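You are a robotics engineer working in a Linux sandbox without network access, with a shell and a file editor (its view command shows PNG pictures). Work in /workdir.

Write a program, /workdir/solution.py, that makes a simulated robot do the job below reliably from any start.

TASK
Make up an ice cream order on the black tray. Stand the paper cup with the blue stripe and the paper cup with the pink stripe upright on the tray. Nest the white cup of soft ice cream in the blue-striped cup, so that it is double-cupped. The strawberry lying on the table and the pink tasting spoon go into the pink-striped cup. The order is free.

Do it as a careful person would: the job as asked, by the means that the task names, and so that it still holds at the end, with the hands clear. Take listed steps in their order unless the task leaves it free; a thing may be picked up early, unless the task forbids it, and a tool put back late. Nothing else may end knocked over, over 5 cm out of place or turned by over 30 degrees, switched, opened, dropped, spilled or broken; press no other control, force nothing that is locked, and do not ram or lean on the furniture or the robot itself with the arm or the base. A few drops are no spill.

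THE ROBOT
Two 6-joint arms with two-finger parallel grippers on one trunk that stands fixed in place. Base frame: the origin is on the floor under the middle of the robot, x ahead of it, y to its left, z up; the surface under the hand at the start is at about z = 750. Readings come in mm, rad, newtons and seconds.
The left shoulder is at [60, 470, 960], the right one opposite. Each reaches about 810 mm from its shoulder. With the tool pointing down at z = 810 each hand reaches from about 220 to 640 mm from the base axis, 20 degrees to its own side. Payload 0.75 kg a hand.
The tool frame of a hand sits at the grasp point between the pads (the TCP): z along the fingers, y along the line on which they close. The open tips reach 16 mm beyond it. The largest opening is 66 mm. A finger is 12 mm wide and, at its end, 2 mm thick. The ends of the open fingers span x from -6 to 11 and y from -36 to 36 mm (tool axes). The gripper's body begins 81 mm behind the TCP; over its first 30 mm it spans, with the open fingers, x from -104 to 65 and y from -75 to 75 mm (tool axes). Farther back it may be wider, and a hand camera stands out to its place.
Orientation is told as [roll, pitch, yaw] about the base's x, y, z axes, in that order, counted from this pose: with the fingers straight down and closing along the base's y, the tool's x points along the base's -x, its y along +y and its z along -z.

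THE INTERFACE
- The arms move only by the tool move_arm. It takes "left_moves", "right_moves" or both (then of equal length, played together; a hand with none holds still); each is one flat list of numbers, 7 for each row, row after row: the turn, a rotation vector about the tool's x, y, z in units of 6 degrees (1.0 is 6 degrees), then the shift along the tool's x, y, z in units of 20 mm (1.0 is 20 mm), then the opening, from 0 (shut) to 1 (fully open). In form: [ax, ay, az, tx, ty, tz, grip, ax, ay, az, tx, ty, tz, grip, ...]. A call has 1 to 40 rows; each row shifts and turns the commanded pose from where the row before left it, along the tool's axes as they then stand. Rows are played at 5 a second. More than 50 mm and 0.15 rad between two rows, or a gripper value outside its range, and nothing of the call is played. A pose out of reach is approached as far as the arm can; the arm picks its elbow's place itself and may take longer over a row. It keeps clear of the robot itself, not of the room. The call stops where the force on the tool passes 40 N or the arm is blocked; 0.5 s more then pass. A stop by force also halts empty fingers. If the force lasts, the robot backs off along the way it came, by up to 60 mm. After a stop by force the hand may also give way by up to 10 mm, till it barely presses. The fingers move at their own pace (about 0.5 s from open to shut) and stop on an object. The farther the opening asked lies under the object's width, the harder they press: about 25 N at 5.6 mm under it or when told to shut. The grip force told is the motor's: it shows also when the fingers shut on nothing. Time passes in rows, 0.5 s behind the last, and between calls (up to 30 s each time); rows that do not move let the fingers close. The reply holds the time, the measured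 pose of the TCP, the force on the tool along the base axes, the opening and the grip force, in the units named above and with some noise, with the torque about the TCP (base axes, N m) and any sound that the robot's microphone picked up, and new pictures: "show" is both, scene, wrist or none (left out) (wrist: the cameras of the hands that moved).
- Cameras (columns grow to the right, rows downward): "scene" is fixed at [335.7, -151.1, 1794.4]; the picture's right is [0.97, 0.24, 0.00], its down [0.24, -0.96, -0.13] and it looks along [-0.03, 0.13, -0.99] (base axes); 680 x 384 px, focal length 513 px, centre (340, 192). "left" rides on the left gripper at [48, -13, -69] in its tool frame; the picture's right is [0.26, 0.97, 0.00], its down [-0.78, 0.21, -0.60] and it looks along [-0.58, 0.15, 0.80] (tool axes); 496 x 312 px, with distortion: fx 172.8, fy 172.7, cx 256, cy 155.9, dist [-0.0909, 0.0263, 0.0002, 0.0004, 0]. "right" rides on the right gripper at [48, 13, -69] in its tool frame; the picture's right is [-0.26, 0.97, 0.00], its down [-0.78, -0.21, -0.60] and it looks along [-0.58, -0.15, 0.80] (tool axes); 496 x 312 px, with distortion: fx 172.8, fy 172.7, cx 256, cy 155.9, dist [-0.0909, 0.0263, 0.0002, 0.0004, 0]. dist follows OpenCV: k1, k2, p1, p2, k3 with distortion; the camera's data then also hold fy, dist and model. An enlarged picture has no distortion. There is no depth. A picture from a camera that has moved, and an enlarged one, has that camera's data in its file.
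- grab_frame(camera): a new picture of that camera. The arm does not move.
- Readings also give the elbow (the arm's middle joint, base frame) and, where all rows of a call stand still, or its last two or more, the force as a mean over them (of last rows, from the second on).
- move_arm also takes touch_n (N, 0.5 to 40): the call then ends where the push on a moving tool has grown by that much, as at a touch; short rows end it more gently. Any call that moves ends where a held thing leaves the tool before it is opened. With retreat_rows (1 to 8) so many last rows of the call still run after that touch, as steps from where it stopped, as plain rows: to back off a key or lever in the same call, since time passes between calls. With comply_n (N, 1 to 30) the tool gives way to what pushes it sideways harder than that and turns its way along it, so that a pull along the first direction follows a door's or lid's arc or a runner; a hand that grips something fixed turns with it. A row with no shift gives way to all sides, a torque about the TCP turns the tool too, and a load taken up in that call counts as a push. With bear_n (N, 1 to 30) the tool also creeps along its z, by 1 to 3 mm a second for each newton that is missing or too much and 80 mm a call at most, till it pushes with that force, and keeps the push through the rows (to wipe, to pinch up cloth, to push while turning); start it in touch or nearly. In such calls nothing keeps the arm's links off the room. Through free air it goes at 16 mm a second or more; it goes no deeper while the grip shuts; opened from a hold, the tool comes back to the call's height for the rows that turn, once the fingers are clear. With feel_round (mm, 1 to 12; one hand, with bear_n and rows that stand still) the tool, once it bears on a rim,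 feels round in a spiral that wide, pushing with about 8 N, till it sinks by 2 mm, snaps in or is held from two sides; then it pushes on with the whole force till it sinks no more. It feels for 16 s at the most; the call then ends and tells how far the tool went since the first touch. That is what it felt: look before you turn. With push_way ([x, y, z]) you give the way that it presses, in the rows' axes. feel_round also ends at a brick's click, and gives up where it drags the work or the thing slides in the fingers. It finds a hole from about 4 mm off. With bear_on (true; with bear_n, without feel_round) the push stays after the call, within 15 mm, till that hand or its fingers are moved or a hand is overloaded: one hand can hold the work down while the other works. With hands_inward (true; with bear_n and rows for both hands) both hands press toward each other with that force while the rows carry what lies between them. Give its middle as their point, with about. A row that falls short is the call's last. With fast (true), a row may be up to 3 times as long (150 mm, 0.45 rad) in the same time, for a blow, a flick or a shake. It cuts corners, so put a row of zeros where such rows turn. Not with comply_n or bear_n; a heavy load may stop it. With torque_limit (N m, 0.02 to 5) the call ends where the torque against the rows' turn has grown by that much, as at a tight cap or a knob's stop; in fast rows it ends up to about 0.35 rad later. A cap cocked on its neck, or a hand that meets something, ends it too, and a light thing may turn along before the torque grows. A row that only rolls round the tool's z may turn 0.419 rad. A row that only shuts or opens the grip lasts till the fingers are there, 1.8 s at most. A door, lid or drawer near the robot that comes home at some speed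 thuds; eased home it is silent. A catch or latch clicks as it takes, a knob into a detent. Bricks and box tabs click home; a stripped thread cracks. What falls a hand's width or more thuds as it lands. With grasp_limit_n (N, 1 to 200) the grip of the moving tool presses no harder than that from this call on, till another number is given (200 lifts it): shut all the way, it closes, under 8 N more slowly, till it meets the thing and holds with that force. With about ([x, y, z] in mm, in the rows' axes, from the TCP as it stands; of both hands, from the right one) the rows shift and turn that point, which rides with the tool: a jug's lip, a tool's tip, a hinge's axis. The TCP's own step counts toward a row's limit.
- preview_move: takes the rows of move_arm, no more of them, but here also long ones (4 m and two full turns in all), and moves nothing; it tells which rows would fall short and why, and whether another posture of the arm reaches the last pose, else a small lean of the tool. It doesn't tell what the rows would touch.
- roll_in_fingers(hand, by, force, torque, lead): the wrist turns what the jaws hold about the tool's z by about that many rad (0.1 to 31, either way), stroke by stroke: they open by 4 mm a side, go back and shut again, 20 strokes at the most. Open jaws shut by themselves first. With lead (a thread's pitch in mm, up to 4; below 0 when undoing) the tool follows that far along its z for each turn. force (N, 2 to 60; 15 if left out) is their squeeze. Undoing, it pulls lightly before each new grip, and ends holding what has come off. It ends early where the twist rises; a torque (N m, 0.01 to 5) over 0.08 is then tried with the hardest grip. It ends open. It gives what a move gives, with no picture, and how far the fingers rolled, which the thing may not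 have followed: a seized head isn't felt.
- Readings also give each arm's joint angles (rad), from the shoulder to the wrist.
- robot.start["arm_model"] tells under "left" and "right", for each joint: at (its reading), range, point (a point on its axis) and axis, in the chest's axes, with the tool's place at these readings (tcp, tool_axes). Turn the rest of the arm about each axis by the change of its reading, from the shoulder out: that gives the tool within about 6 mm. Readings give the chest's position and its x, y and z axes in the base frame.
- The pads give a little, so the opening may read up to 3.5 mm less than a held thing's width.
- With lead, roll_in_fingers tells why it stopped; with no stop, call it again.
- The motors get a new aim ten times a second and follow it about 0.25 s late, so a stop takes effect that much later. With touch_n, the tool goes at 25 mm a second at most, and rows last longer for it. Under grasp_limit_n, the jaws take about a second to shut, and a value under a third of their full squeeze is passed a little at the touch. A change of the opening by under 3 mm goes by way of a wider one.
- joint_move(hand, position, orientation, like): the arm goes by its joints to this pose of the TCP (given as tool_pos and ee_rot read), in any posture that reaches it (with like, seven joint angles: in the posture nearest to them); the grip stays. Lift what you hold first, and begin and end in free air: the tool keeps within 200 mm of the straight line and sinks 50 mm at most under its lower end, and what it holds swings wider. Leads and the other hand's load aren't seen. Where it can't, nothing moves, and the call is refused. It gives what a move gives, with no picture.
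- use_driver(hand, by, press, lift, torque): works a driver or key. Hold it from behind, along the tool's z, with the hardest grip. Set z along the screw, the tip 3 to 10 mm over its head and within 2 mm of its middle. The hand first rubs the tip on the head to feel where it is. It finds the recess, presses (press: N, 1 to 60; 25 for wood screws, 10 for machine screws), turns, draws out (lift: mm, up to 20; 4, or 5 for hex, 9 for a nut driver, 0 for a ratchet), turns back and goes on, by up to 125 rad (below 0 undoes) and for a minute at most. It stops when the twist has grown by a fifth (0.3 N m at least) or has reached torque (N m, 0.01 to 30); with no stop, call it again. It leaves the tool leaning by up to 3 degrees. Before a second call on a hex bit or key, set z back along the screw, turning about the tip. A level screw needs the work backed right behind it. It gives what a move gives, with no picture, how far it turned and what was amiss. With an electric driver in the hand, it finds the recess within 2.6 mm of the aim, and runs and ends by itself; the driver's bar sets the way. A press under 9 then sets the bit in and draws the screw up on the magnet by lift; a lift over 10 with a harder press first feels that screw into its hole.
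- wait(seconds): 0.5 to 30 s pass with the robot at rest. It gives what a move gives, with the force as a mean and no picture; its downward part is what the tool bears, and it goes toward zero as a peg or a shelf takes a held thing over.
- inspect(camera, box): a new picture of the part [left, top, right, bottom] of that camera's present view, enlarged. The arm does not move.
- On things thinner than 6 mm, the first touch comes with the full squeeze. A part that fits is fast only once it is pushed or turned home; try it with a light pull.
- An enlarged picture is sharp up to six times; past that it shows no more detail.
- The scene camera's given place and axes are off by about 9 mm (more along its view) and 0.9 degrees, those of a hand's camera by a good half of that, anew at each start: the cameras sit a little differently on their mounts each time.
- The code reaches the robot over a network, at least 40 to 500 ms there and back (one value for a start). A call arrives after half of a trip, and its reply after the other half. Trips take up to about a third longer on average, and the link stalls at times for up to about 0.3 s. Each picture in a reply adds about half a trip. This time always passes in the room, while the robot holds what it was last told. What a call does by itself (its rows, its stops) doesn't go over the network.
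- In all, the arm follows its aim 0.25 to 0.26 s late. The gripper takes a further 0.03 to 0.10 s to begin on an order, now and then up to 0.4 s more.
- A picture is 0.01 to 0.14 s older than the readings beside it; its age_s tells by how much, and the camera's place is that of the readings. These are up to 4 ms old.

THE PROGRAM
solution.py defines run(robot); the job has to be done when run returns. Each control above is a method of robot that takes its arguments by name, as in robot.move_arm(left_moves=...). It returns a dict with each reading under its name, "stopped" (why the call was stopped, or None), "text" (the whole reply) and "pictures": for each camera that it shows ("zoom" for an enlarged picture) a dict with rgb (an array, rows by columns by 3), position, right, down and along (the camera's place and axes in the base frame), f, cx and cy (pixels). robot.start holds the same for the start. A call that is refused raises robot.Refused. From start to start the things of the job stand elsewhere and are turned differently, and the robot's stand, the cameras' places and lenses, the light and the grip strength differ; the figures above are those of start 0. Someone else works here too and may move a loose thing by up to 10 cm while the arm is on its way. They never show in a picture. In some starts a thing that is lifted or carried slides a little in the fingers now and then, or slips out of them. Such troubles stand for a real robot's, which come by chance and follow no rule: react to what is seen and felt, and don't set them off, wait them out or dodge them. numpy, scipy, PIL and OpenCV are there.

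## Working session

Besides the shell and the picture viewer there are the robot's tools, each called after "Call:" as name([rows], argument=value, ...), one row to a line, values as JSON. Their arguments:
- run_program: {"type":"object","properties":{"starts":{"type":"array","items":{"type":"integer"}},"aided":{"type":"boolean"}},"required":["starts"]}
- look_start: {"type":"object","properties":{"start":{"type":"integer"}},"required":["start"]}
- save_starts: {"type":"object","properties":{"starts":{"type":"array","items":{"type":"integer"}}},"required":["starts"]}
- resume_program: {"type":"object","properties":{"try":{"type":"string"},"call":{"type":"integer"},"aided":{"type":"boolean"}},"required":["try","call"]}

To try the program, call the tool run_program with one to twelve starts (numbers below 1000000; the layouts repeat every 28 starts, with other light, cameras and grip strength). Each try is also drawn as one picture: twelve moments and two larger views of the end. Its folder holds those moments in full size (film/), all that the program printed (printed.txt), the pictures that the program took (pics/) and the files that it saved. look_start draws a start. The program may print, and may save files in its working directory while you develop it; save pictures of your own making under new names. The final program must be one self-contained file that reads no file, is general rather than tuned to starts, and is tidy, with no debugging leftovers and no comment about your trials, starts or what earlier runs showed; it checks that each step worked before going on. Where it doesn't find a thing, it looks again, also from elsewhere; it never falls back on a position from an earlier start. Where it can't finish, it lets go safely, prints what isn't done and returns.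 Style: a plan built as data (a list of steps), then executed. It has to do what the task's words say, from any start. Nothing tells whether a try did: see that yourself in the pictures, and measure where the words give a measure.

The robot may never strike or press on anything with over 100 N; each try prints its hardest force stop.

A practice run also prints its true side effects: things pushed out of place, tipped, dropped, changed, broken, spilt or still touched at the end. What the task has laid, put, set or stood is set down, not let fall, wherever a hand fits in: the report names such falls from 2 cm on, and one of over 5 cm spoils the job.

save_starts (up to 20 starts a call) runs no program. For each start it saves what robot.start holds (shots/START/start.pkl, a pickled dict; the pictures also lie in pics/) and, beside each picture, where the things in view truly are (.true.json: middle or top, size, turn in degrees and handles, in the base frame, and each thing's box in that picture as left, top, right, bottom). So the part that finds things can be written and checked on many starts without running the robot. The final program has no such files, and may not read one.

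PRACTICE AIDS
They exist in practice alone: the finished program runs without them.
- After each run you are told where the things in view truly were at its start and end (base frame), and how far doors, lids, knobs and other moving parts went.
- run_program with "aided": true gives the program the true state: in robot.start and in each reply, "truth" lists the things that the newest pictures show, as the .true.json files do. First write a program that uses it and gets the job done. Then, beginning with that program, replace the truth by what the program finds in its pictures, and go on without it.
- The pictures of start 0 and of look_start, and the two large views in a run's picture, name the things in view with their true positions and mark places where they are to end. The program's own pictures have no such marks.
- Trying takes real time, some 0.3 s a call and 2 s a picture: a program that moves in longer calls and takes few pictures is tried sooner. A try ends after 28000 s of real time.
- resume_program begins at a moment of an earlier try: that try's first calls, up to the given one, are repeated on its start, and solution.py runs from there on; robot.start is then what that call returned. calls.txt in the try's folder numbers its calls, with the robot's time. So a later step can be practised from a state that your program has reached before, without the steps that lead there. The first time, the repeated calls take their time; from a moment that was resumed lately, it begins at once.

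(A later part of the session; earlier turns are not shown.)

```bash
cd /workdir && cat src/e_arm* src/f_see*
```

```text
FULLY_OPEN = 66.0


class Trouble(Exception):
    """A step did not go as planned."""


class ForceStop(Trouble):
    """The robot ended a move for the force that it read."""


class Arm:
    """One arm. Poses given to it and told by it are true ones: the joints' hidden offsets are learnt from
    the hand camera, and their friction from how far each joint trails its command."""

    def __init__(self, robot, side):
        self.robot, self.side = robot, side
        self.read(robot.start)
        self.command, self.width = None, FULLY_OPEN
        self.offsets, self.shift, self.sightings = np.zeros(6), np.zeros(3), []
        self.extra_lead, self.push = np.zeros((2, 6)), np.zeros(6)
        self.held = self.grip = None
        self.camera = View(robot.start["pictures"][side])
        tcp, axes = self.read_pose
        self.nominal_mount = self.mount = (self.camera.place - tcp) @ axes, axes.T @ self.camera.axes
        self.open_fingers = self.camera.rgb.mean(2)

    def read(self, reply):
        axes = Rotation.from_euler("xyz", reply[self.side + "_ee_rot"]).as_matrix() @ POINTING_DOWN
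        self.read_pose = np.array(reply[self.side + "_tool_pos"], float), axes
        self.read_q = inverse(self.side, *self.read_pose)
        self.opening, self.squeeze = float(reply[self.side + "_opening"]), float(reply[self.side + "_gripper_force"])
        self.reply = reply

    @property
    def q(self):
        return self.read_q + self.offsets

    @property
    def pose(self):
        tcp, axes = forward(self.side, self.q)
        return tcp + self.shift, axes

    def joints(self, tcp, axes):
        return inverse(self.side, tcp - self.shift, axes)

    def load(self):
        """The points of what the hand holds, in the tool frame."""
        return (self.held.body - self.grip.tcp) @ self.grip.axes if self.held else np.zeros((0, 3))

    def bodies(self):
        """Convex bodies that enclose the hand, what it holds and the arm's links."""
        tcp, axes = self.pose
        joints = [tcp - HAND * axes[:, 2], self.reply[self.side + "_elbow"], SHOULDER[self.side]]
        ball = box_points((-42, -42, -42), (42, 42, 42))
        hand = [*HAND_PARTS, np.vstack([*finger_points(self.opening), self.load()])]
        return [tcp + part @ axes.T for part in hand] + [np.vstack([a + ball, b + ball]) for a, b in zip(joints, joints[1:])]

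    def lead(self, q):
        """How far each joint's command has to lead it, to lower (first row) or raise (second row) its angle."""
        forearm = np.sin(q[1] + q[2])
        weight = 25 * np.sin(q[1] + UPPER_ARM_BEND) + 20 * forearm
        return self.extra_lead + np.array([[-2.5, -12 - weight, -8 - 12 * forearm, -3, -5, -3],
                                           [2.5, 4 - 0.2 * weight, 12 - 9 * forearm, 3, 5, 3]]) / 1000

    def jump(self, tcp, axes):
        """Goes to a pose by the joints, which also makes the commanded pose known."""
        q = self.joints(tcp, axes)
        push = self.lead(q).mean(0)
        command = forward(self.side, q - self.offsets + push)
        angles = Rotation.from_matrix(command[1] @ POINTING_DOWN).as_euler("xyz")
        try:
            self.read(self.robot.joint_move(hand=self.side, position=command[0].tolist(), orientation=angles.tolist(),
                                            like=np.insert(q, 2, 0).tolist()))
        except self.robot.Refused as refusal:
            raise Trouble(f"the {self.side} arm refused a move: {refusal}")
        self.command, self.push = command, push

    def play(self, commands, **options):
        """Sends the arm through commanded poses, in as many rows and calls as that takes."""
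        rows = []
        for tcp, axes in commands:
            start, start_axes = self.command
            spin = Rotation.from_matrix(start_axes.T @ axes).as_rotvec()
            count = int(max(np.linalg.norm(tcp - start) / 48, np.linalg.norm(spin) / 0.145)) + 1
            for k in range(count):
                shift = (tcp - start) @ start_axes @ turn(spin * k / count) / count
                rows.append([*np.degrees(spin / count) / 6, *shift / 20, self.width / FULLY_OPEN])
            self.command = tcp, axes
        for k in range(0, len(rows), 40):
            self.read(self.robot.move_arm(**{self.side + "_moves": np.ravel(rows[k:k + 40]).tolist()}, **options))
            why = self.reply["stopped"] or ("out of reach" in self.reply["text"] and "a pose was out of reach")
            if why:
                self.jump(*self.pose)
                raise (ForceStop if "force" in why else Trouble)(f"the {self.side} arm stopped short: {why}")

    def follow(self, path, learn=True):
        """Plays a path of true joint angles, one row each, leading every joint by its friction."""
        commands, before, travel = [], self.q, np.zeros(6)
        for q in path:
            step, before, lead = q - before, q, self.lead(q)
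            travel = np.where(step * travel < 0, step, travel + step)
            share = np.clip((np.abs(travel) - 0.001) / 0.004, 0, 1)
            self.push += share * (np.where(travel > 0, lead[1], lead[0]) - self.push)
            commands.append(forward(self.side, q - self.offsets + self.push))
        start = self.read_q
        self.play(commands)
        if learn and stretch(self.q) < 560 and self.q[4] > 0.4:
            for j in np.nonzero((np.abs(travel) > 0.015) & (np.abs(self.read_q - start) > 0.008))[0]:
                self.extra_lead[int(travel[j] > 0), j] += 0.3 * np.clip(path[-1, j] - self.q[j], -0.008, 0.008)

    def line(self, tcp, axes, step, learn=True):
        """Moves straight, by `step` mm a row. Near full stretch the joints' friction alone may read as a
        force that stops the arm; there it goes on after a stop."""
        for tries_left in (2, 1, 0):
            start, start_axes = self.pose
            spin = Rotation.from_matrix(axes @ start_axes.T).as_rotvec()
            count = int(max(np.linalg.norm(tcp - start) / step, np.linalg.norm(spin) / 0.1)) + 1
            share = np.arange(1, count + 1)[:, None] / count
            path = self.joints(start + share * (tcp - start), turn(share * spin) @ start_axes)
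            if np.isnan(path).any():
                raise Trouble(f"the {self.side} arm can't reach {np.round(tcp)}")
            try:
                return self.follow(path, learn)
            except ForceStop:
                if not (tries_left and stretch(self.q) > 520):
                    raise

    def settle(self, tcp, axes, tolerance, tries):
        """Nudges the joints until the TCP is on the spot."""
        goal = self.joints(tcp, axes)
        for _ in range(tries):
            if np.isnan(goal).any() or np.linalg.norm(tcp - self.pose[0]) < tolerance:
                break
            miss, lead = goal - self.q, 0.8 * self.lead(goal) + 0.2 * self.lead(goal).mean(0)
            held = inverse(self.side, *self.command) - self.read_q
            needed = np.where(miss > 0, np.maximum(held, lead[1]), np.minimum(held, lead[0]))
            self.push = np.clip(np.where(np.abs(miss) > 0.0015, needed, held), lead[0] - 0.02, lead[1] + 0.02)
            if np.isnan(self.push).any():
                self.push = lead.mean(0)
            self.play([forward(self.side, goal - self.offsets + self.push)])

    def fingers(self, width, rows=3, **options):
        self.width = min(width, FULLY_OPEN)
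        self.play([self.command] * rows, **options)

    def open_view(self, with_load=True):
        """The pixels of the hand camera that neither the fingers nor what they hold hide."""
        hidden = np.zeros_like(self.camera.usable)
        for body in [*finger_points(self.opening), self.load()][:2 + with_load]:
            hidden |= self.camera.silhouette((body - self.mount[0]) @ self.mount[1])
        return 1 - cv2.dilate(hidden, np.ones((7, 7), np.uint8))

    def look(self, stripe_offset):
        """A picture from the hand camera with its true pose; it also improves the joints' offsets."""
        self.play([self.command], show="wrist")
        view = View(self.reply["pictures"][self.side])
        if self.opening > FULLY_OPEN - 1 and len(self.sightings) < 2:
            self.open_fingers = np.maximum(self.open_fingers, view.rgb.mean(2))
            self.mount = fit_mount(view, self.open_fingers, *self.nominal_mount, FULLY_OPEN)
        view.usable = self.open_view()
        tcp, axes = self.pose
        view.place, view.axes = tcp + axes @ self.mount[0], axes @ self.mount[1]
        doubt = (0.02, 3) if len(self.sightings) > 1 else (0.05, 7)
        seen = level_by_stripes(view, view.place[:2], 400, *doubt)
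        if seen is not None and stripe_offset is not None:
            view.place[0] += stripe_slip(stripe_offset - seen)
            self.sightings.append((self.read_q, view.place, view.axes))
            self.calibrate()
            view.place = self.pose[0] + view.axes @ self.mount[1].T @ self.mount[0]
        return view

    def calibrate(self):
        """Fits the joints' offsets to the hand camera's poses; the stripes tell all of a pose but its y."""
        q, places, cameras = (np.array(column) for column in zip(*self.sightings))
        axes = cameras @ self.mount[1].T
        tcps = places - axes @ self.mount[0]
        weights = np.append(np.ones(len(q) - 1), 3)[:, None]

        def misfit(x):
            tcp, model = forward(self.side, q + x[:6])
            off = np.column_stack([(tcp - tcps)[:, ::2] + x[6:], Rotation.from_matrix(
                model @ np.swapaxes(axes, 1, 2)).as_rotvec() / 0.005])
            return np.concatenate([(off * weights).ravel(), x / [0.008, 0.01, 0.01, 0.05, 0.05, 0.05, 5, 2]])

        x = least_squares(misfit, np.append(self.offsets, self.shift[::2]), loss="soft_l1", f_scale=2, x_scale="jac").x
        self.offsets = x[:6]
        self.shift[::2] += (tcps[-1] - self.pose[0])[::2]
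CUP_HEIGHT, FOOT_RADIUS, WALL_SLOPE, RIM_RADIUS, BEAD = 72.2, 24.2, 0.15, 35.2, 1.2
NESTING = 26.0
WORKSPACE = np.array([[170.0, -650], [850, 650]])
AROUND = np.linspace(0, 2 * np.pi, 24, endpoint=False)


def circle(radius, z, angles):
    return np.stack(np.broadcast_arrays(radius * np.cos(angles), radius * np.sin(angles), z), -1)


class Edges:
    """A view's edges at one blur, for matching outlines against them. An outline scores less where less
    than the share `enough` of it is in sight."""

    def __init__(self, view, blur, enough=0.75):
        self.view, self.blur, self.enough = view, blur, enough
        image = cv2.GaussianBlur(brightness(view), (0, 0), blur)
        slope = np.dstack([cv2.Sobel(image, -1, 1, 0), cv2.Sobel(image, -1, 0, 1)]) * blur / 8
        self.field = slope / np.sqrt((slope ** 2).sum(2, keepdims=True) + 0.02 ** 2)
        red, blue = np.moveaxis(tints(view), -1, 0)
        self.cream = np.float32(np.clip((-blue - 0.06) / 0.06, 0, 1) * (red < 0.19) * (view.rgb.max(2) > 80))

    def match(self, lines):
        """How well the edges follow each of N outlines. Each line is (corners of shape (N, M, 3), kind): an
        "edge" of either sense, a bright "ridge", or the border of something "dark" on its left."""
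        total = length_in_all = length_seen = 0
        for corners, kind in lines:
            uv = self.view.pixels(corners).astype(np.float32)
            way, middle = np.diff(uv, axis=1), (uv[:, 1:] + uv[:, :-1]) / 2
            length = np.linalg.norm(way, axis=-1) + 1e-6
            left = way[..., ::-1] * np.float32([1, -1]) / length[..., None]
            if kind == "ridge":
                distance = np.linalg.norm(corners[:, :1] - self.view.place, axis=-1, keepdims=True)
                half = np.hypot(BEAD * self.view.matrix[0, 0] / distance, self.blur + 0.3).astype(np.float32)
                right_side, left_side = ((self.at(middle + s * half * left) * left).sum(-1) for s in (-1, 1))
                agreement = 0.7 * right_side * np.abs(right_side) - 0.3 * left_side * np.abs(left_side)
            else:
                edge = self.at(middle)
                across = (edge * left).sum(-1)
                agreement = -across * np.abs(across) if kind == "dark" else 2 * across ** 2 - (edge ** 2).sum(-1)
            seen = length * cv2.remap(self.view.usable, middle, None, cv2.INTER_NEAREST)
            total = total + (agreement * seen).sum(1)
            length_in_all, length_seen = length_in_all + length.sum(1), length_seen + seen.sum(1)
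        return total / np.maximum(length_seen, self.enough * length_in_all)

    def at(self, pixels):
        return cv2.remap(self.field, pixels, None, cv2.INTER_LINEAR)


def cup_outline(view, feet, count, kind):
    """The lines that upright cups standing at `feet` (N, 3) show to a view. Their kind is "empty", "full"
    of ice cream, or "double": with a full cup nested in them."""
    feet, top = feet[:, None], CUP_HEIGHT + NESTING * (kind == "double")
    offset = view.place - feet
    facing, away = np.arctan2(offset[..., 1], offset[..., 0]), np.linalg.norm(offset[..., :2], axis=-1)
    side = np.arccos(np.minimum((FOOT_RADIUS + WALL_SLOPE * offset[..., 2]) / away, 1))
    arc = np.clip(np.pi / 2 + (8 if kind == "empty" else 0.8) * (offset[..., 2] - top) / away, np.pi / 2, np.pi)
    heights = np.linspace(0, 0.85 * CUP_HEIGHT, count // 4 + 1) * np.minimum(side, 1)
    lines = [(feet + circle(RIM_RADIUS, top, facing + arc * np.linspace(-1, 1, count + 1)), "ridge"),
             (feet + circle(FOOT_RADIUS, 0.0, facing + side * np.linspace(-1, 1, count // 4 + 1)), "edge"),
             *((feet + circle(FOOT_RADIUS + WALL_SLOPE * heights, heights, facing + s * side), "edge") for s in (-1, 1))]
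    if kind == "double":
        lines.append((feet + circle(RIM_RADIUS, CUP_HEIGHT, facing + side * np.linspace(-1, 1, count // 2 + 1)), "ridge"))
    return lines


def climb(score, start, steps, rounds=3):
    """The best parameters near `start` on ever finer grids, and their score."""
    grid = np.stack(np.meshgrid(*[np.arange(-3, 4) * step if step else [0] for step in steps]), -1).reshape(-1, len(steps))
    for k in range(rounds):
        scores = score(start + grid / 2.5 ** k)
        start = start + grid[scores.argmax()] / 2.5 ** k
    return start, scores.max()


def tints(view):
    """Per pixel, how much redder than green and how much bluer than green it is than the grey cloth."""
    if view.tints is None:
        image = np.log(cv2.GaussianBlur(view.rgb.astype(np.float32), (0, 0), 0.6) + 12)
        tint = image[..., ::2] - image[..., 1:2]
        light = cv2.GaussianBlur(view.rgb.max(2), (0, 0), 1.5)
        cloth = level_grid((200, -650), (850, 650), TABLE, 6.0)
        values, seen = view.sample(np.dstack([tint, light.astype(np.float32)]), cloth)
        seen &= (values[..., 2] > 70) & (values[..., 2] < 245)
        weights = view.grain(cloth)[seen] ** -2.0
        chosen = np.searchsorted(np.cumsum(weights), np.linspace(0, 0.999, 1000) * weights.sum())
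        view.tints = tint - (np.median(values[seen][chosen, :2], axis=0) if seen.any() else 0)
    return view.tints


def colour_mask(view, colour):
    red, blue = np.moveaxis(tints(view), -1, 0)
    light = view.rgb.max(2)
    return (view.usable > 0) & {
        "red": (red > 0.6) & (blue < 0.25 * red) & (blue > -0.3 * red),
        "pink": (red > 0.17) & (blue > 0.2 * red) & (blue < 0.9 * red) & (light > 60),
        "blue": (red < -0.15) & (blue > 0.1),
        "green": (red < -0.05) & (blue < -0.25)}[colour]


def share_of(view, image, points):
    """For each row of points (N, M, 3), the image's mean over those that the view shows."""
    values, seen = view.sample(image, points)
    return (values * seen).sum(1) / np.maximum(seen.sum(1), 0.6 * points.shape[1])


def cup_score(edges, feet, kind, count):
    """How well cups of a kind at these feet agree with a picture, in outline and filling."""
    lines = cup_outline(edges.view, feet, count, kind)
    rim = lines[0][0][:, ::count // 10] - feet[:, None]
    swirl = feet[:, None] + np.concatenate([rim * [0.72, 0.72, 1] + 6 * UP, rim[:, ::2] * [0.3, 0.3, 1] + 15 * UP], 1)
    outline, creamy = edges.match(lines), share_of(edges.view, edges.cream, swirl)
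    return outline - np.maximum(creamy - 0.4, 0) if kind == "empty" else (outline + 0.25) * np.minimum(creamy / 0.8, 1)


def fit_cup(edges, foot, kind, step):
    """The foot near a guess at which a cup scores best, and the score."""
    near = np.linalg.norm(foot - edges.view.place) < 1.8 * edges.view.matrix[0, 0]
    return climb(lambda feet: cup_score(edges, feet, kind, 60) - 0.002 * (feet[:, 2] - foot[2]) ** 2, foot, [step, step, 0.8 * near])


def find_cups(view, middle, reach, z, kind):
    """Upright cups of a kind that stand at height z within `reach` of `middle`: (foot, score) pairs, the
    best first."""
    grain = np.linalg.norm(np.append(middle, z + CUP_HEIGHT) - view.place) / view.matrix[0, 0]
    step = max(3.0, 1.5 * grain)
    grid = level_grid(np.maximum(middle - reach, WORKSPACE[0]), np.minimum(middle + reach, WORKSPACE[1]), z, step)
    coarse, fine = Edges(view, np.clip(0.55 * step / grain, 0.8, 2.5)), Edges(view, 0.9)
    scores = np.array([cup_score(coarse, row, kind, 20) for row in grid])
    peaks = np.argwhere((scores == ndimage.maximum_filter(scores, 5)) & (scores > 0.15))
    found = [fit_cup(fine, grid[peak], kind, step / 2) for peak in sorted(map(tuple, peaks), key=lambda peak: -scores[peak])[:16]]
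    found.sort(key=lambda cup: -cup[1])
    return [cup for k, cup in enumerate(found) if all(np.linalg.norm(cup[0] - other[0]) > 60 for other in found[:k])]


def stripe_colour(view, foot):
    """The colour of the stripe on a cup, "pink" or "blue"; None if it is neither or out of sight."""
    offset = view.place - foot
    if np.linalg.norm(offset[:2]) < 0.55 * (offset[2] - 48):
        return None
    band = foot + circle(31.5, np.array([[45.0], [48], [51]]), np.arctan2(offset[1], offset[0]) + np.linspace(-0.6, 0.6, 13))
    tint, seen = view.sample(tints(view), band)
    red, blue = tint[..., 0], tint[..., 1]
    shares = {"pink": (red > 0.2) & (blue > 0.15 * red), "blue": (red < -0.17) & (blue > 0.1)}
    return next((colour for colour, found in shares.items() if (found & seen).mean() > 0.4), None)


def area_in_cup(view, foot, colour):
    """Square millimetres of a colour that show in a cup's mouth."""
    mouth = foot + circle(29.0, CUP_HEIGHT, AROUND)
    count = (colour_mask(view, colour) & view.covered_by(mouth)).sum()
    return count * (np.linalg.norm(mouth.mean(0) - view.place) / view.matrix[0, 0]) ** 2


def find_shapes(view, mask, model, height, floor_at, tolerance, stalk=None):
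    """Fits the outline of a model that lies on the floor to each patch of the mask: (middle, yaw, misfit)
    triples, the best first. A misfit under 1 is a whole, clear sighting. `stalk` are green points of the model."""
    mask = cv2.morphologyEx(mask.astype(np.uint8), cv2.MORPH_CLOSE, np.ones((3, 3), np.uint8))
    green = cv2.dilate(colour_mask(view, "green").astype(np.float32), np.ones((3, 3), np.uint8))
    found = []
    for contour in cv2.findContours(mask, cv2.RETR_EXTERNAL, cv2.CHAIN_APPROX_SIMPLE)[0]:
        pixels = cv2.convexHull(contour)[:, 0]
        middle = view.on_plane(pixels.mean(0), TABLE + height)[0]
        middle = view.on_plane(pixels.mean(0), floor_at(middle) + height)[0]
        distance = np.linalg.norm(middle - view.place)
        grain = distance / view.matrix[0, 0]
        inside = (WORKSPACE[0] < middle[:2]).all() and (middle[:2] < WORKSPACE[1]).all()
        if not (inside and 150 < cv2.contourArea(contour) * grain ** 2 < 6000 and view.grain(middle) < 4.5):
            continue
        sight = (middle - view.place) / distance
        ways = circle(1, 0, AROUND)[:, :2] @ np.linalg.svd(sight[None])[2][1:]

        def extent(rays):
            return (distance * (rays @ ways.T) / (rays @ sight)[:, None]).max(0)

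        def placed(points, x):
            return points @ about_z(x[2]).T + [x[0], x[1], middle[2]]

        def misfit(x):
            return np.append(extent(placed(model, x) - view.place) + x[3] * grain - seen, x[3])

        def doubt(fit):
            return fit.fun.std() - (0 if stalk is None else share_of(view, green, placed(stalk, fit.x)[None])[0])

        seen = extent(view.local_rays(pixels) @ view.axes.T)
        fit = min((least_squares(misfit, [*middle[:2], yaw, 0], max_nfev=20) for yaw in AROUND[::4]), key=doubt)
        found.append((np.append(fit.x[:2], middle[2]), fit.x[2], fit.fun.std() / np.hypot(tolerance, 0.4 * grain)))
    return sorted(found, key=lambda shape: shape[2])


TRAY_SIZE, TRAY_RIM, TRAY_FLOOR = np.array([125.0, 80.0]), TABLE + 15, TABLE + 4
TRAY_ANGLES = np.linspace(0, 2 * np.pi, 65)
TRAY_OUTLINE = circle(1 / np.linalg.norm([np.cos(TRAY_ANGLES), np.sin(TRAY_ANGLES)], 14, axis=0), 0, TRAY_ANGLES) * [*TRAY_SIZE, 0]


def guess_tray(view):
    """Where the picture best shows a dark patch of the tray's size: x, y and the yaw of its long side."""
    grid = level_grid((200, -450), (950, 450), TRAY_RIM, 5.0)
    image, seen = view.sample(cv2.GaussianBlur(brightness(view), (0, 0), 0.8), grid)
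    dark = np.clip((np.percentile(image[seen] if seen.any() else image, 65) - image - 0.3) / 0.2, -1, 1) * seen
    around = level_grid((-175, -175), (176, 176), 0, 5.0)
    yaws, responses = np.radians(np.arange(0, 180, 6)), []
    for yaw in yaws:
        beyond = (np.abs(around @ about_z(yaw))[..., :2] - TRAY_SIZE).max(-1)
        inner, outer = (beyond < 0) & (beyond > -25), (beyond > 0) & (beyond < 25)
        responses.append(cv2.filter2D(dark, -1, (inner / inner.sum() - outer / outer.sum()).astype(np.float32)))
    k, *peak = np.unravel_index(np.argmax(responses), np.shape(responses))
    return np.append(grid[tuple(peak)][:2], yaws[k])


def fit_tray(view, pose):
    """The tray's x, y and yaw near a guess, and how well its rim matches there."""
    for blur, step in ((2.0, 3.0), (1.0, 1.0)):
        edges = Edges(view, blur, 0.5)
        pose, score = climb(lambda x: edges.match([(TRAY_OUTLINE @ np.swapaxes(about_z(x[:, 2]), 1, 2) + np.insert(
            x[:, None, :2], 2, TRAY_RIM, -1), "dark")]), pose, [step, step, step / 120], 2)
    return pose, score
```

```bash
cd /workdir && cat src/g_things*
```

```text
# A way to hold a thing, in the thing's own frame: the tool's axes, its TCP, and the way back out of the grip.
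Grip = namedtuple("Grip", "axes tcp back cost")
# A tool pose, with the offsets from it at which the straight ways in and out begin and end.
Pose = namedtuple("Pose", "tcp axes way_in way_out cost")
# An obstacle: a rounded box that stands on the table.
Block = namedtuple("Block", "x y yaw half_x half_y radius top")

HEADINGS = np.radians(np.arange(0, 360, 10))
CLUTTER = TABLE + 12
LIFT = 32.0


def stacked(items):
    """One tuple of arrays from a list of like tuples."""
    return type(items[0])(*(np.array(column, float) for column in zip(*items)))


def chosen(batch, index):
    return type(batch)(*(column[index] for column in batch))


def grip_at(tips, axes, back, cost):
    return Grip(axes, tips - axes @ TIPS, np.array(back, float), cost)


def poses_for(grip, places, attitudes, way_in=None, way_out=None, cost=0.0):
    """The tool's poses where a gripped thing has these places and attitudes. A way that isn't given is the
    grip's own."""
    def turned(vector):
        return (attitudes @ vector[..., None])[..., 0]

    tcp = places + turned(grip.tcp)
    ways = (np.broadcast_to(turned(grip.back) if way is None else way, tcp.shape) for way in (way_in, way_out))
    return Pose(tcp, attitudes @ grip.axes, *ways, np.broadcast_to(cost, len(tcp)))


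class Thing:
    """Something on the table. `place` is None while it isn't found; `holder` is the thing that it stands
    in or on. `slant` is the range of angles from the vertical, in degrees, from which it is seen well."""
    height, slant = 0.0, (0, 55)

    def __init__(self, name, place=None):
        self.name, self.place, self.yaw, self.holder = name, place, 0.0, None

    def blocks(self):
        return []

    def marks(self):
        """Points that have to be in a picture for the thing to be seen well."""
        return self.place + self.body @ about_z(self.yaw).T

    def picks(self):
        """Every way to pick the thing up: the number of the grip, and the pose, of each."""
        return np.arange(len(self.grips.cost)), poses_for(self.grips, self.place, about_z(self.yaw), None, LIFT * UP, self.grips.cost)

    def placings(self, grip, target, spot):
        """Every way to set the thing down as it was picked up, at a spot in the target's frame."""
        place = target.place + about_z(target.yaw) @ spot + (self.height + 1.5) * UP
        attitudes = about_z(HEADINGS)
        above = CUP_HEIGHT - NESTING + 12 if isinstance(target, Cup) else LIFT - 4
        return poses_for(grip, place, attitudes, above * UP, attitudes @ grip.back + 6 * UP)

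    def width_to_let_go(self, opening, target):
        return self.open_width


class Tray(Thing):
    def blocks(self):
        return [Block(*self.place[:2], self.yaw, *TRAY_SIZE, 0, CLUTTER)]

    def carries(self, point):
        return self.place is not None and (np.abs((point - self.place) @ about_z(self.yaw))[:2] < TRAY_SIZE - 10).all()

    def sight(self, view, world, middle, reach):
        score = 0
        if self.place is not None:
            pose, score = fit_tray(view, np.append(self.place[:2], self.yaw))
        if score < 0.5:
            pose, score = fit_tray(view, guess_tray(view))
            pose[2] = self.yaw + (pose[2] - self.yaw + np.pi / 2) % np.pi - np.pi / 2
        if score >= 0.5:
            self.place, self.yaw = np.append(pose[:2], TRAY_FLOOR), pose[2]
        return score >= 0.5


def cup_grips(table):
    """Grips from the side, below the rim, for rows of the fingers' tilt, their depth under the rim and a cost."""
    return stacked([grip_at([3, 0, 71 - depth], tool_axes(0, np.radians(tilt)), [-48, 0, 0], cost)
                    for tilt, depth, cost in table])


class Cup(Thing):
    """An empty paper cup; its place is the middle of its foot."""
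    slant, kind, least_score = (0, 80), "empty", 0.48
    open_width, shut_width, held_width, force = FULLY_OPEN, 52.0, (46, 64), 6
    grips = cup_grips([(25, 34, 2.5), (35, 33, 1.0), (45, 32, 0.2), (55, 30, 0.0), (63, 24, 1.0)])
    body = np.vstack([circle(FOOT_RADIUS, 0.0, AROUND), circle(RIM_RADIUS, CUP_HEIGHT, AROUND)])

    def __init__(self, name, place=None, colour=None):
        super().__init__(name, place)
        self.colour, self.spoon_yaw = colour, None

    def blocks(self):
        x, y, z = self.place
        blocks = [Block(x, y, 0, 0, 0, RIM_RADIUS, z + CUP_HEIGHT)]
        if self.spoon_yaw is not None:
            blocks.append(Block(*(self.place - circle(42, 0, self.spoon_yaw))[:2], 0, 0, 0, 12, z + 104))
        return blocks

    def picks(self):
        numbers, headings = (a.ravel() for a in np.meshgrid(np.arange(len(self.grips.cost)), HEADINGS))
        grips = chosen(self.grips, numbers)
        return numbers, poses_for(grips, self.place, about_z(headings), None, LIFT * UP, grips.cost)

    def sightings(self, view, middle, reach, z, kind=None):
        return [cup for cup in find_cups(view, middle[:2], reach, z, kind or self.kind) if cup[1] > self.least_score]

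    def shows_in_place(self, view):
        foot, score = fit_cup(Edges(view, 0.9, 0.12), self.place, self.kind, 1.2)
        return score > 0.45 and np.linalg.norm(foot - self.place) < 5.5

    def sight(self, view, world, middle, reach):
        if world["white cup"].holder is self:
            return world["white cup"].sight(view, world, middle, reach)
        others = [cup.place for cup in world.cups() if cup is not self]
        for within in sorted({min(reach, 20), reach}):
            for foot, _ in self.sightings(view, middle, within, world.floor_at(middle)):
                colour = stripe_colour(view, foot) or self.colour
                if all(np.linalg.norm((foot - other)[:2]) > 55 for other in others) and self.colour in (None, colour):
                    self.stand_at(foot, world)
                    self.colour = colour
                    return True
        return False

    def stand_at(self, foot, world):
        self.place, self.holder = np.append(foot[:2], world.floor_at(foot)), world.base_at(foot)


class IceCream(Cup):
    """The white cup of soft ice cream."""
    slant, kind, least_score = (32, 80), "full", 0.36
    shut_width, held_width, force = 57.0, (57.5, 65), 12
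    grips = cup_grips([(35, 22, 3.0), (45, 22, 0.7), (55, 22, 0.0), (63, 22, 0.7)])

    def blocks(self):
        x, y, z = self.place
        return [Block(x, y, 0, 0, 0, RIM_RADIUS, z + 82), Block(x, y, 0, 0, 0, 22, z + 108)]

    def sight(self, view, world, middle, reach):
        floor = world.floor_at(middle)
        found = [(score, foot, False) for foot, score in self.sightings(view, middle, reach, floor)]
        found += [(score + 0.2, foot, True) for foot, score in self.sightings(view, middle, reach, floor, "double")
                  if stripe_colour(view, foot) == "blue"]
        if found:
            _, foot, nested = max(found, key=lambda cup: cup[0])
            self.stand_at(foot, world)
            if nested:
                world["blue cup"].stand_at(foot, world)
                self.place, self.holder = self.place + NESTING * UP, world["blue cup"]
        return bool(found)


class Loose(Thing):
    """A thing that lies on the table and is to go into the pink cup."""
    stalk = None

    @property
    def slant(self):
        return (0, 25) if isinstance(self.holder, Cup) else (0, 50)

    def marks(self):
        return self.holder.marks() if isinstance(self.holder, Cup) else super().marks()

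    def blocks(self):
        if isinstance(self.holder, Cup):
            return []
        half = np.abs(self.body).max(0)
        return [Block(*self.place[:2], self.yaw, half[0] - half[1], 0, half[1], self.place[2] + half[2])]

    def sight(self, view, world, middle, reach):
        mask = colour_mask(view, self.colour)
        for cup in world.cups():
            mask &= ~view.covered_by(cup.place + cup.body * [1.08, 1.08, 1])
        for place, yaw, misfit in find_shapes(view, mask, self.body, self.height, world.floor_at, self.tolerance, self.stalk):
            if misfit < 1 and (np.abs(place - middle)[:2] < reach).all():
                self.place, self.yaw, self.holder = place, yaw, world.base_at(place)
                return True
        cup = world["pink cup"]
        if cup.place is not None and area_in_cup(view, cup.place, self.colour) > self.least_area:
            self.place, self.holder = cup.place, cup
            return True
        return False

    def shows_in_place(self, view):
        inner = self.place + 0.7 * (self.marks() - self.place)
        coloured, seen = view.sample(colour_mask(view, self.colour).astype(np.float32), inner[None])
        return seen.mean() > 0.15 and coloured[seen].mean() > 0.55

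    def placings(self, grip, target, spot):
        return self.into(grip, target) if isinstance(target, Cup) else super().placings(grip, target, spot)

    def width_to_let_go(self, opening, target):
        return opening + self.slack if isinstance(target, Cup) else self.open_width


class Spoon(Loose):
    """The pink tasting spoon; its x runs toward the bowl."""
    colour, height, tolerance, least_area = "pink", 3.0, 2.5, 70
    open_width, shut_width, held_width, force, slack = 26.0, 0.0, (3.5, 13), 15, 13
    body = np.vstack([circle(1, 0, AROUND) * [16.5, 12.5, 0] + [37.5, 0, 1], [[-54, -4.5, 0], [-54, 4.5, 0]],
                      [[x, 0, 0] for x in (-30, -10, 10)]])
    grips = stacked([grip_at([-31, 0, 4.8 * np.sin(lean) - 4.5], axes, -40 * axes[:, 2], cost + 0.1 * spin + 22 * roll ** 2)
                     for lean, cost in zip(np.radians([0, 12, 25, 35]), (0.8, 0.2, 0.0, 0.6)) for spin in (0, np.pi)
                     for roll in np.radians([0, -10, 10, -18, 18]) for axes in [turn([roll, 0, 0]) @ tool_axes(0, lean, spin)]])

    def sight(self, view, world, middle, reach):
        found, cup = super().sight(view, world, middle, reach), world["pink cup"]
        if found and self.holder is cup:
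            yaws = np.radians(np.arange(0, 360, 4))
            handles = cup.place + circle(np.array([-27, -31, -35, -39]), np.array([60, 67, 74, 81]), yaws[:, None])
            pink = cv2.GaussianBlur(colour_mask(view, "pink").astype(np.float32), (0, 0), 1.5)
            cup.spoon_yaw = yaws[share_of(view, pink, handles).argmax()]
        return found

    def into(self, grip, cup):
        """Bowl down, just over the cup's floor, with the handle about to lean on the rim."""
        headings, leans = (a.ravel() for a in np.meshgrid(HEADINGS, np.radians([23, 32])))
        attitudes = about_z(headings) @ about_y(np.pi / 2 - leans)
        end = cup.place + circle(63 * np.tan(leans) - 27.5, 9.0, headings)
        return poses_for(grip, end - 54 * attitudes[..., 0], attitudes, 78 * UP, cost=3 * (leans - leans.min()))


def berry_grips():
    """Grips about the strawberry's widest part from all sides above it, as long as both tips clear the table."""
    grips = []
    for tilt in np.radians([0, 12, 20, 26, 31, 36, 45, 55]):
        for heading in AROUND if tilt else [0]:
            along = tool_axes(heading, tilt)[:, 2]
            across = np.cross(along, [1, 0, 0]) / np.linalg.norm(along[1:])
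            for twist in np.radians([0, 20, -20, 40, -40, 180, 200, 160, 220, 140]):
                axes = np.column_stack([np.cross(across, along), across, along]) @ about_z(twist)
                if abs(axes[2, 1]) < 0.46:
                    cost = 1.2 * tilt ** 2 + 7 * axes[2, 1] ** 2 + 7 * axes[0, 1] ** 2
                    grips.append(grip_at([-1, 0, 0] + 4.5 * along, axes, -45 * along, cost))
    return stacked(grips)


class Strawberry(Loose):
    """Its x runs from its tip to its stalk, and its place is the middle of its widest part."""
    colour, height, tolerance, least_area = "red", 15.0, 1.8, 150
    open_width, shut_width, held_width, force, slack = 46.0, 0.0, (22, 43), 6, 5
    body = np.vstack([circle(radius, along, AROUND)[:, [2, 0, 1]] * [1, 1, 0.9] for along, radius in (
        (11, 8), (9, 12.5), (5, 16), (0, 17), (-8, 14.5), (-16, 9.5), (-22, 5), (-25, 1))]) @ about_y(-0.3).T
    stalk = circle(4.0, 12.0, AROUND[::3])[:, [2, 0, 1]] @ about_y(-0.3).T
    grips = berry_grips()

    def into(self, grip, cup):
        """As deep as the fingers fit into the cup, with a spoon's handle between them."""
        headings, tilts, spins = (a.ravel() for a in np.meshgrid(HEADINGS, np.radians([0, 12, 22]), [0, np.pi]))
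        axes = tool_axes(headings, tilts, spins)
        outline = (self.body - grip.tcp) @ grip.axes - TIPS
        off_middle = np.clip((outline[:, 0].min() + outline[:, 0].max()) / 2, -4, 4)
        depth = 14 - 1.1 * max(np.ptp(outline[:, 1]) - 34, 0)
        tcp = cup.place + 71 * UP + axes @ ([-off_middle, 0, depth] - TIPS)
        cost = 8 * tilts ** 2 + (0 if cup.spoon_yaw is None else 5 * np.sin(headings - cup.spoon_yaw) ** 4)
        return Pose(tcp, axes, -50 * axes[..., 2], -50 * axes[..., 2], cost)


class World(dict):
    """What is known of the things of the job, by name, and of the other cups that stand about."""

    def __init__(self):
        things = [Thing("table", TABLE * UP), Tray("tray"), Cup("pink cup", colour="pink"), Cup("blue cup", colour="blue"),
                  IceCream("white cup"), Spoon("spoon"), Strawberry("strawberry")]
        super().__init__((thing.name, thing) for thing in things)
        self.other_cups = []

    def found(self):
        return [thing for thing in [*self.values(), *self.other_cups] if thing.place is not None]

    def missing(self):
        return [thing for thing in self.values() if thing.place is None]

    def cups(self):
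        return [thing for thing in self.found() if isinstance(thing, Cup)]

    def base_at(self, point):
        return self["tray"] if self["tray"].carries(np.append(point[:2], 0)) else self["table"]

    def floor_at(self, point):
        return self.base_at(point).place[2]

    def blocks(self, but=()):
        """The obstacles, without those things and what is in them."""
        cups = [thing for thing in but if isinstance(thing, Cup)]
        return [block for thing in self.found() if thing not in but and thing.holder not in cups for block in thing.blocks()]

    def note_move(self, thing, target, grip, pick, placing):
        """Notes where a thing and what is in it are after it was carried from one pose to another."""
        before, after = pick.axes @ grip.axes.T, placing.axes @ grip.axes.T
        place, yaw = placing.tcp - after @ grip.tcp, np.arctan2(after[1, 0], after[0, 0])
        for content in self.found():
            if content.holder is thing:
                content.place = content.place + place - thing.place
        if isinstance(thing, Cup) and thing.spoon_yaw is not None:
            thing.spoon_yaw += yaw - np.arctan2(before[1, 0], before[0, 0])
        if isinstance(thing, Spoon) and isinstance(target, Cup):
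            target.spoon_yaw = yaw
        thing.place, thing.yaw, thing.holder = place, yaw, target

    def take_in(self, view):
        """Searches a whole picture for all that isn't found yet."""
        middle, reach = np.array([520.0, 0, TABLE]), 620
        if self["tray"].place is None:
            self["tray"].sight(view, self, middle, reach)
        if self["white cup"].place is None:
            self["white cup"].sight(view, self, middle, reach)
        for foot, _ in Cup("cup").sightings(view, middle, reach, TABLE):
            if all(np.linalg.norm((foot - cup.place)[:2]) > 55 for cup in self.cups()):
                self.other_cups.append(Cup("cup", colour=stripe_colour(view, foot)))
                self.other_cups[-1].stand_at(foot, self)
        self.name_cups()
        for thing in self.missing():
            if isinstance(thing, Loose):
                thing.sight(view, self, middle, reach)

    def name_cups(self):
        for cup in [cup for cup in self.other_cups if cup.colour]:
            named = self[cup.colour + " cup"]
            if named.place is None:
                named.stand_at(cup.place, self)
                self.other_cups.remove(cup)
```

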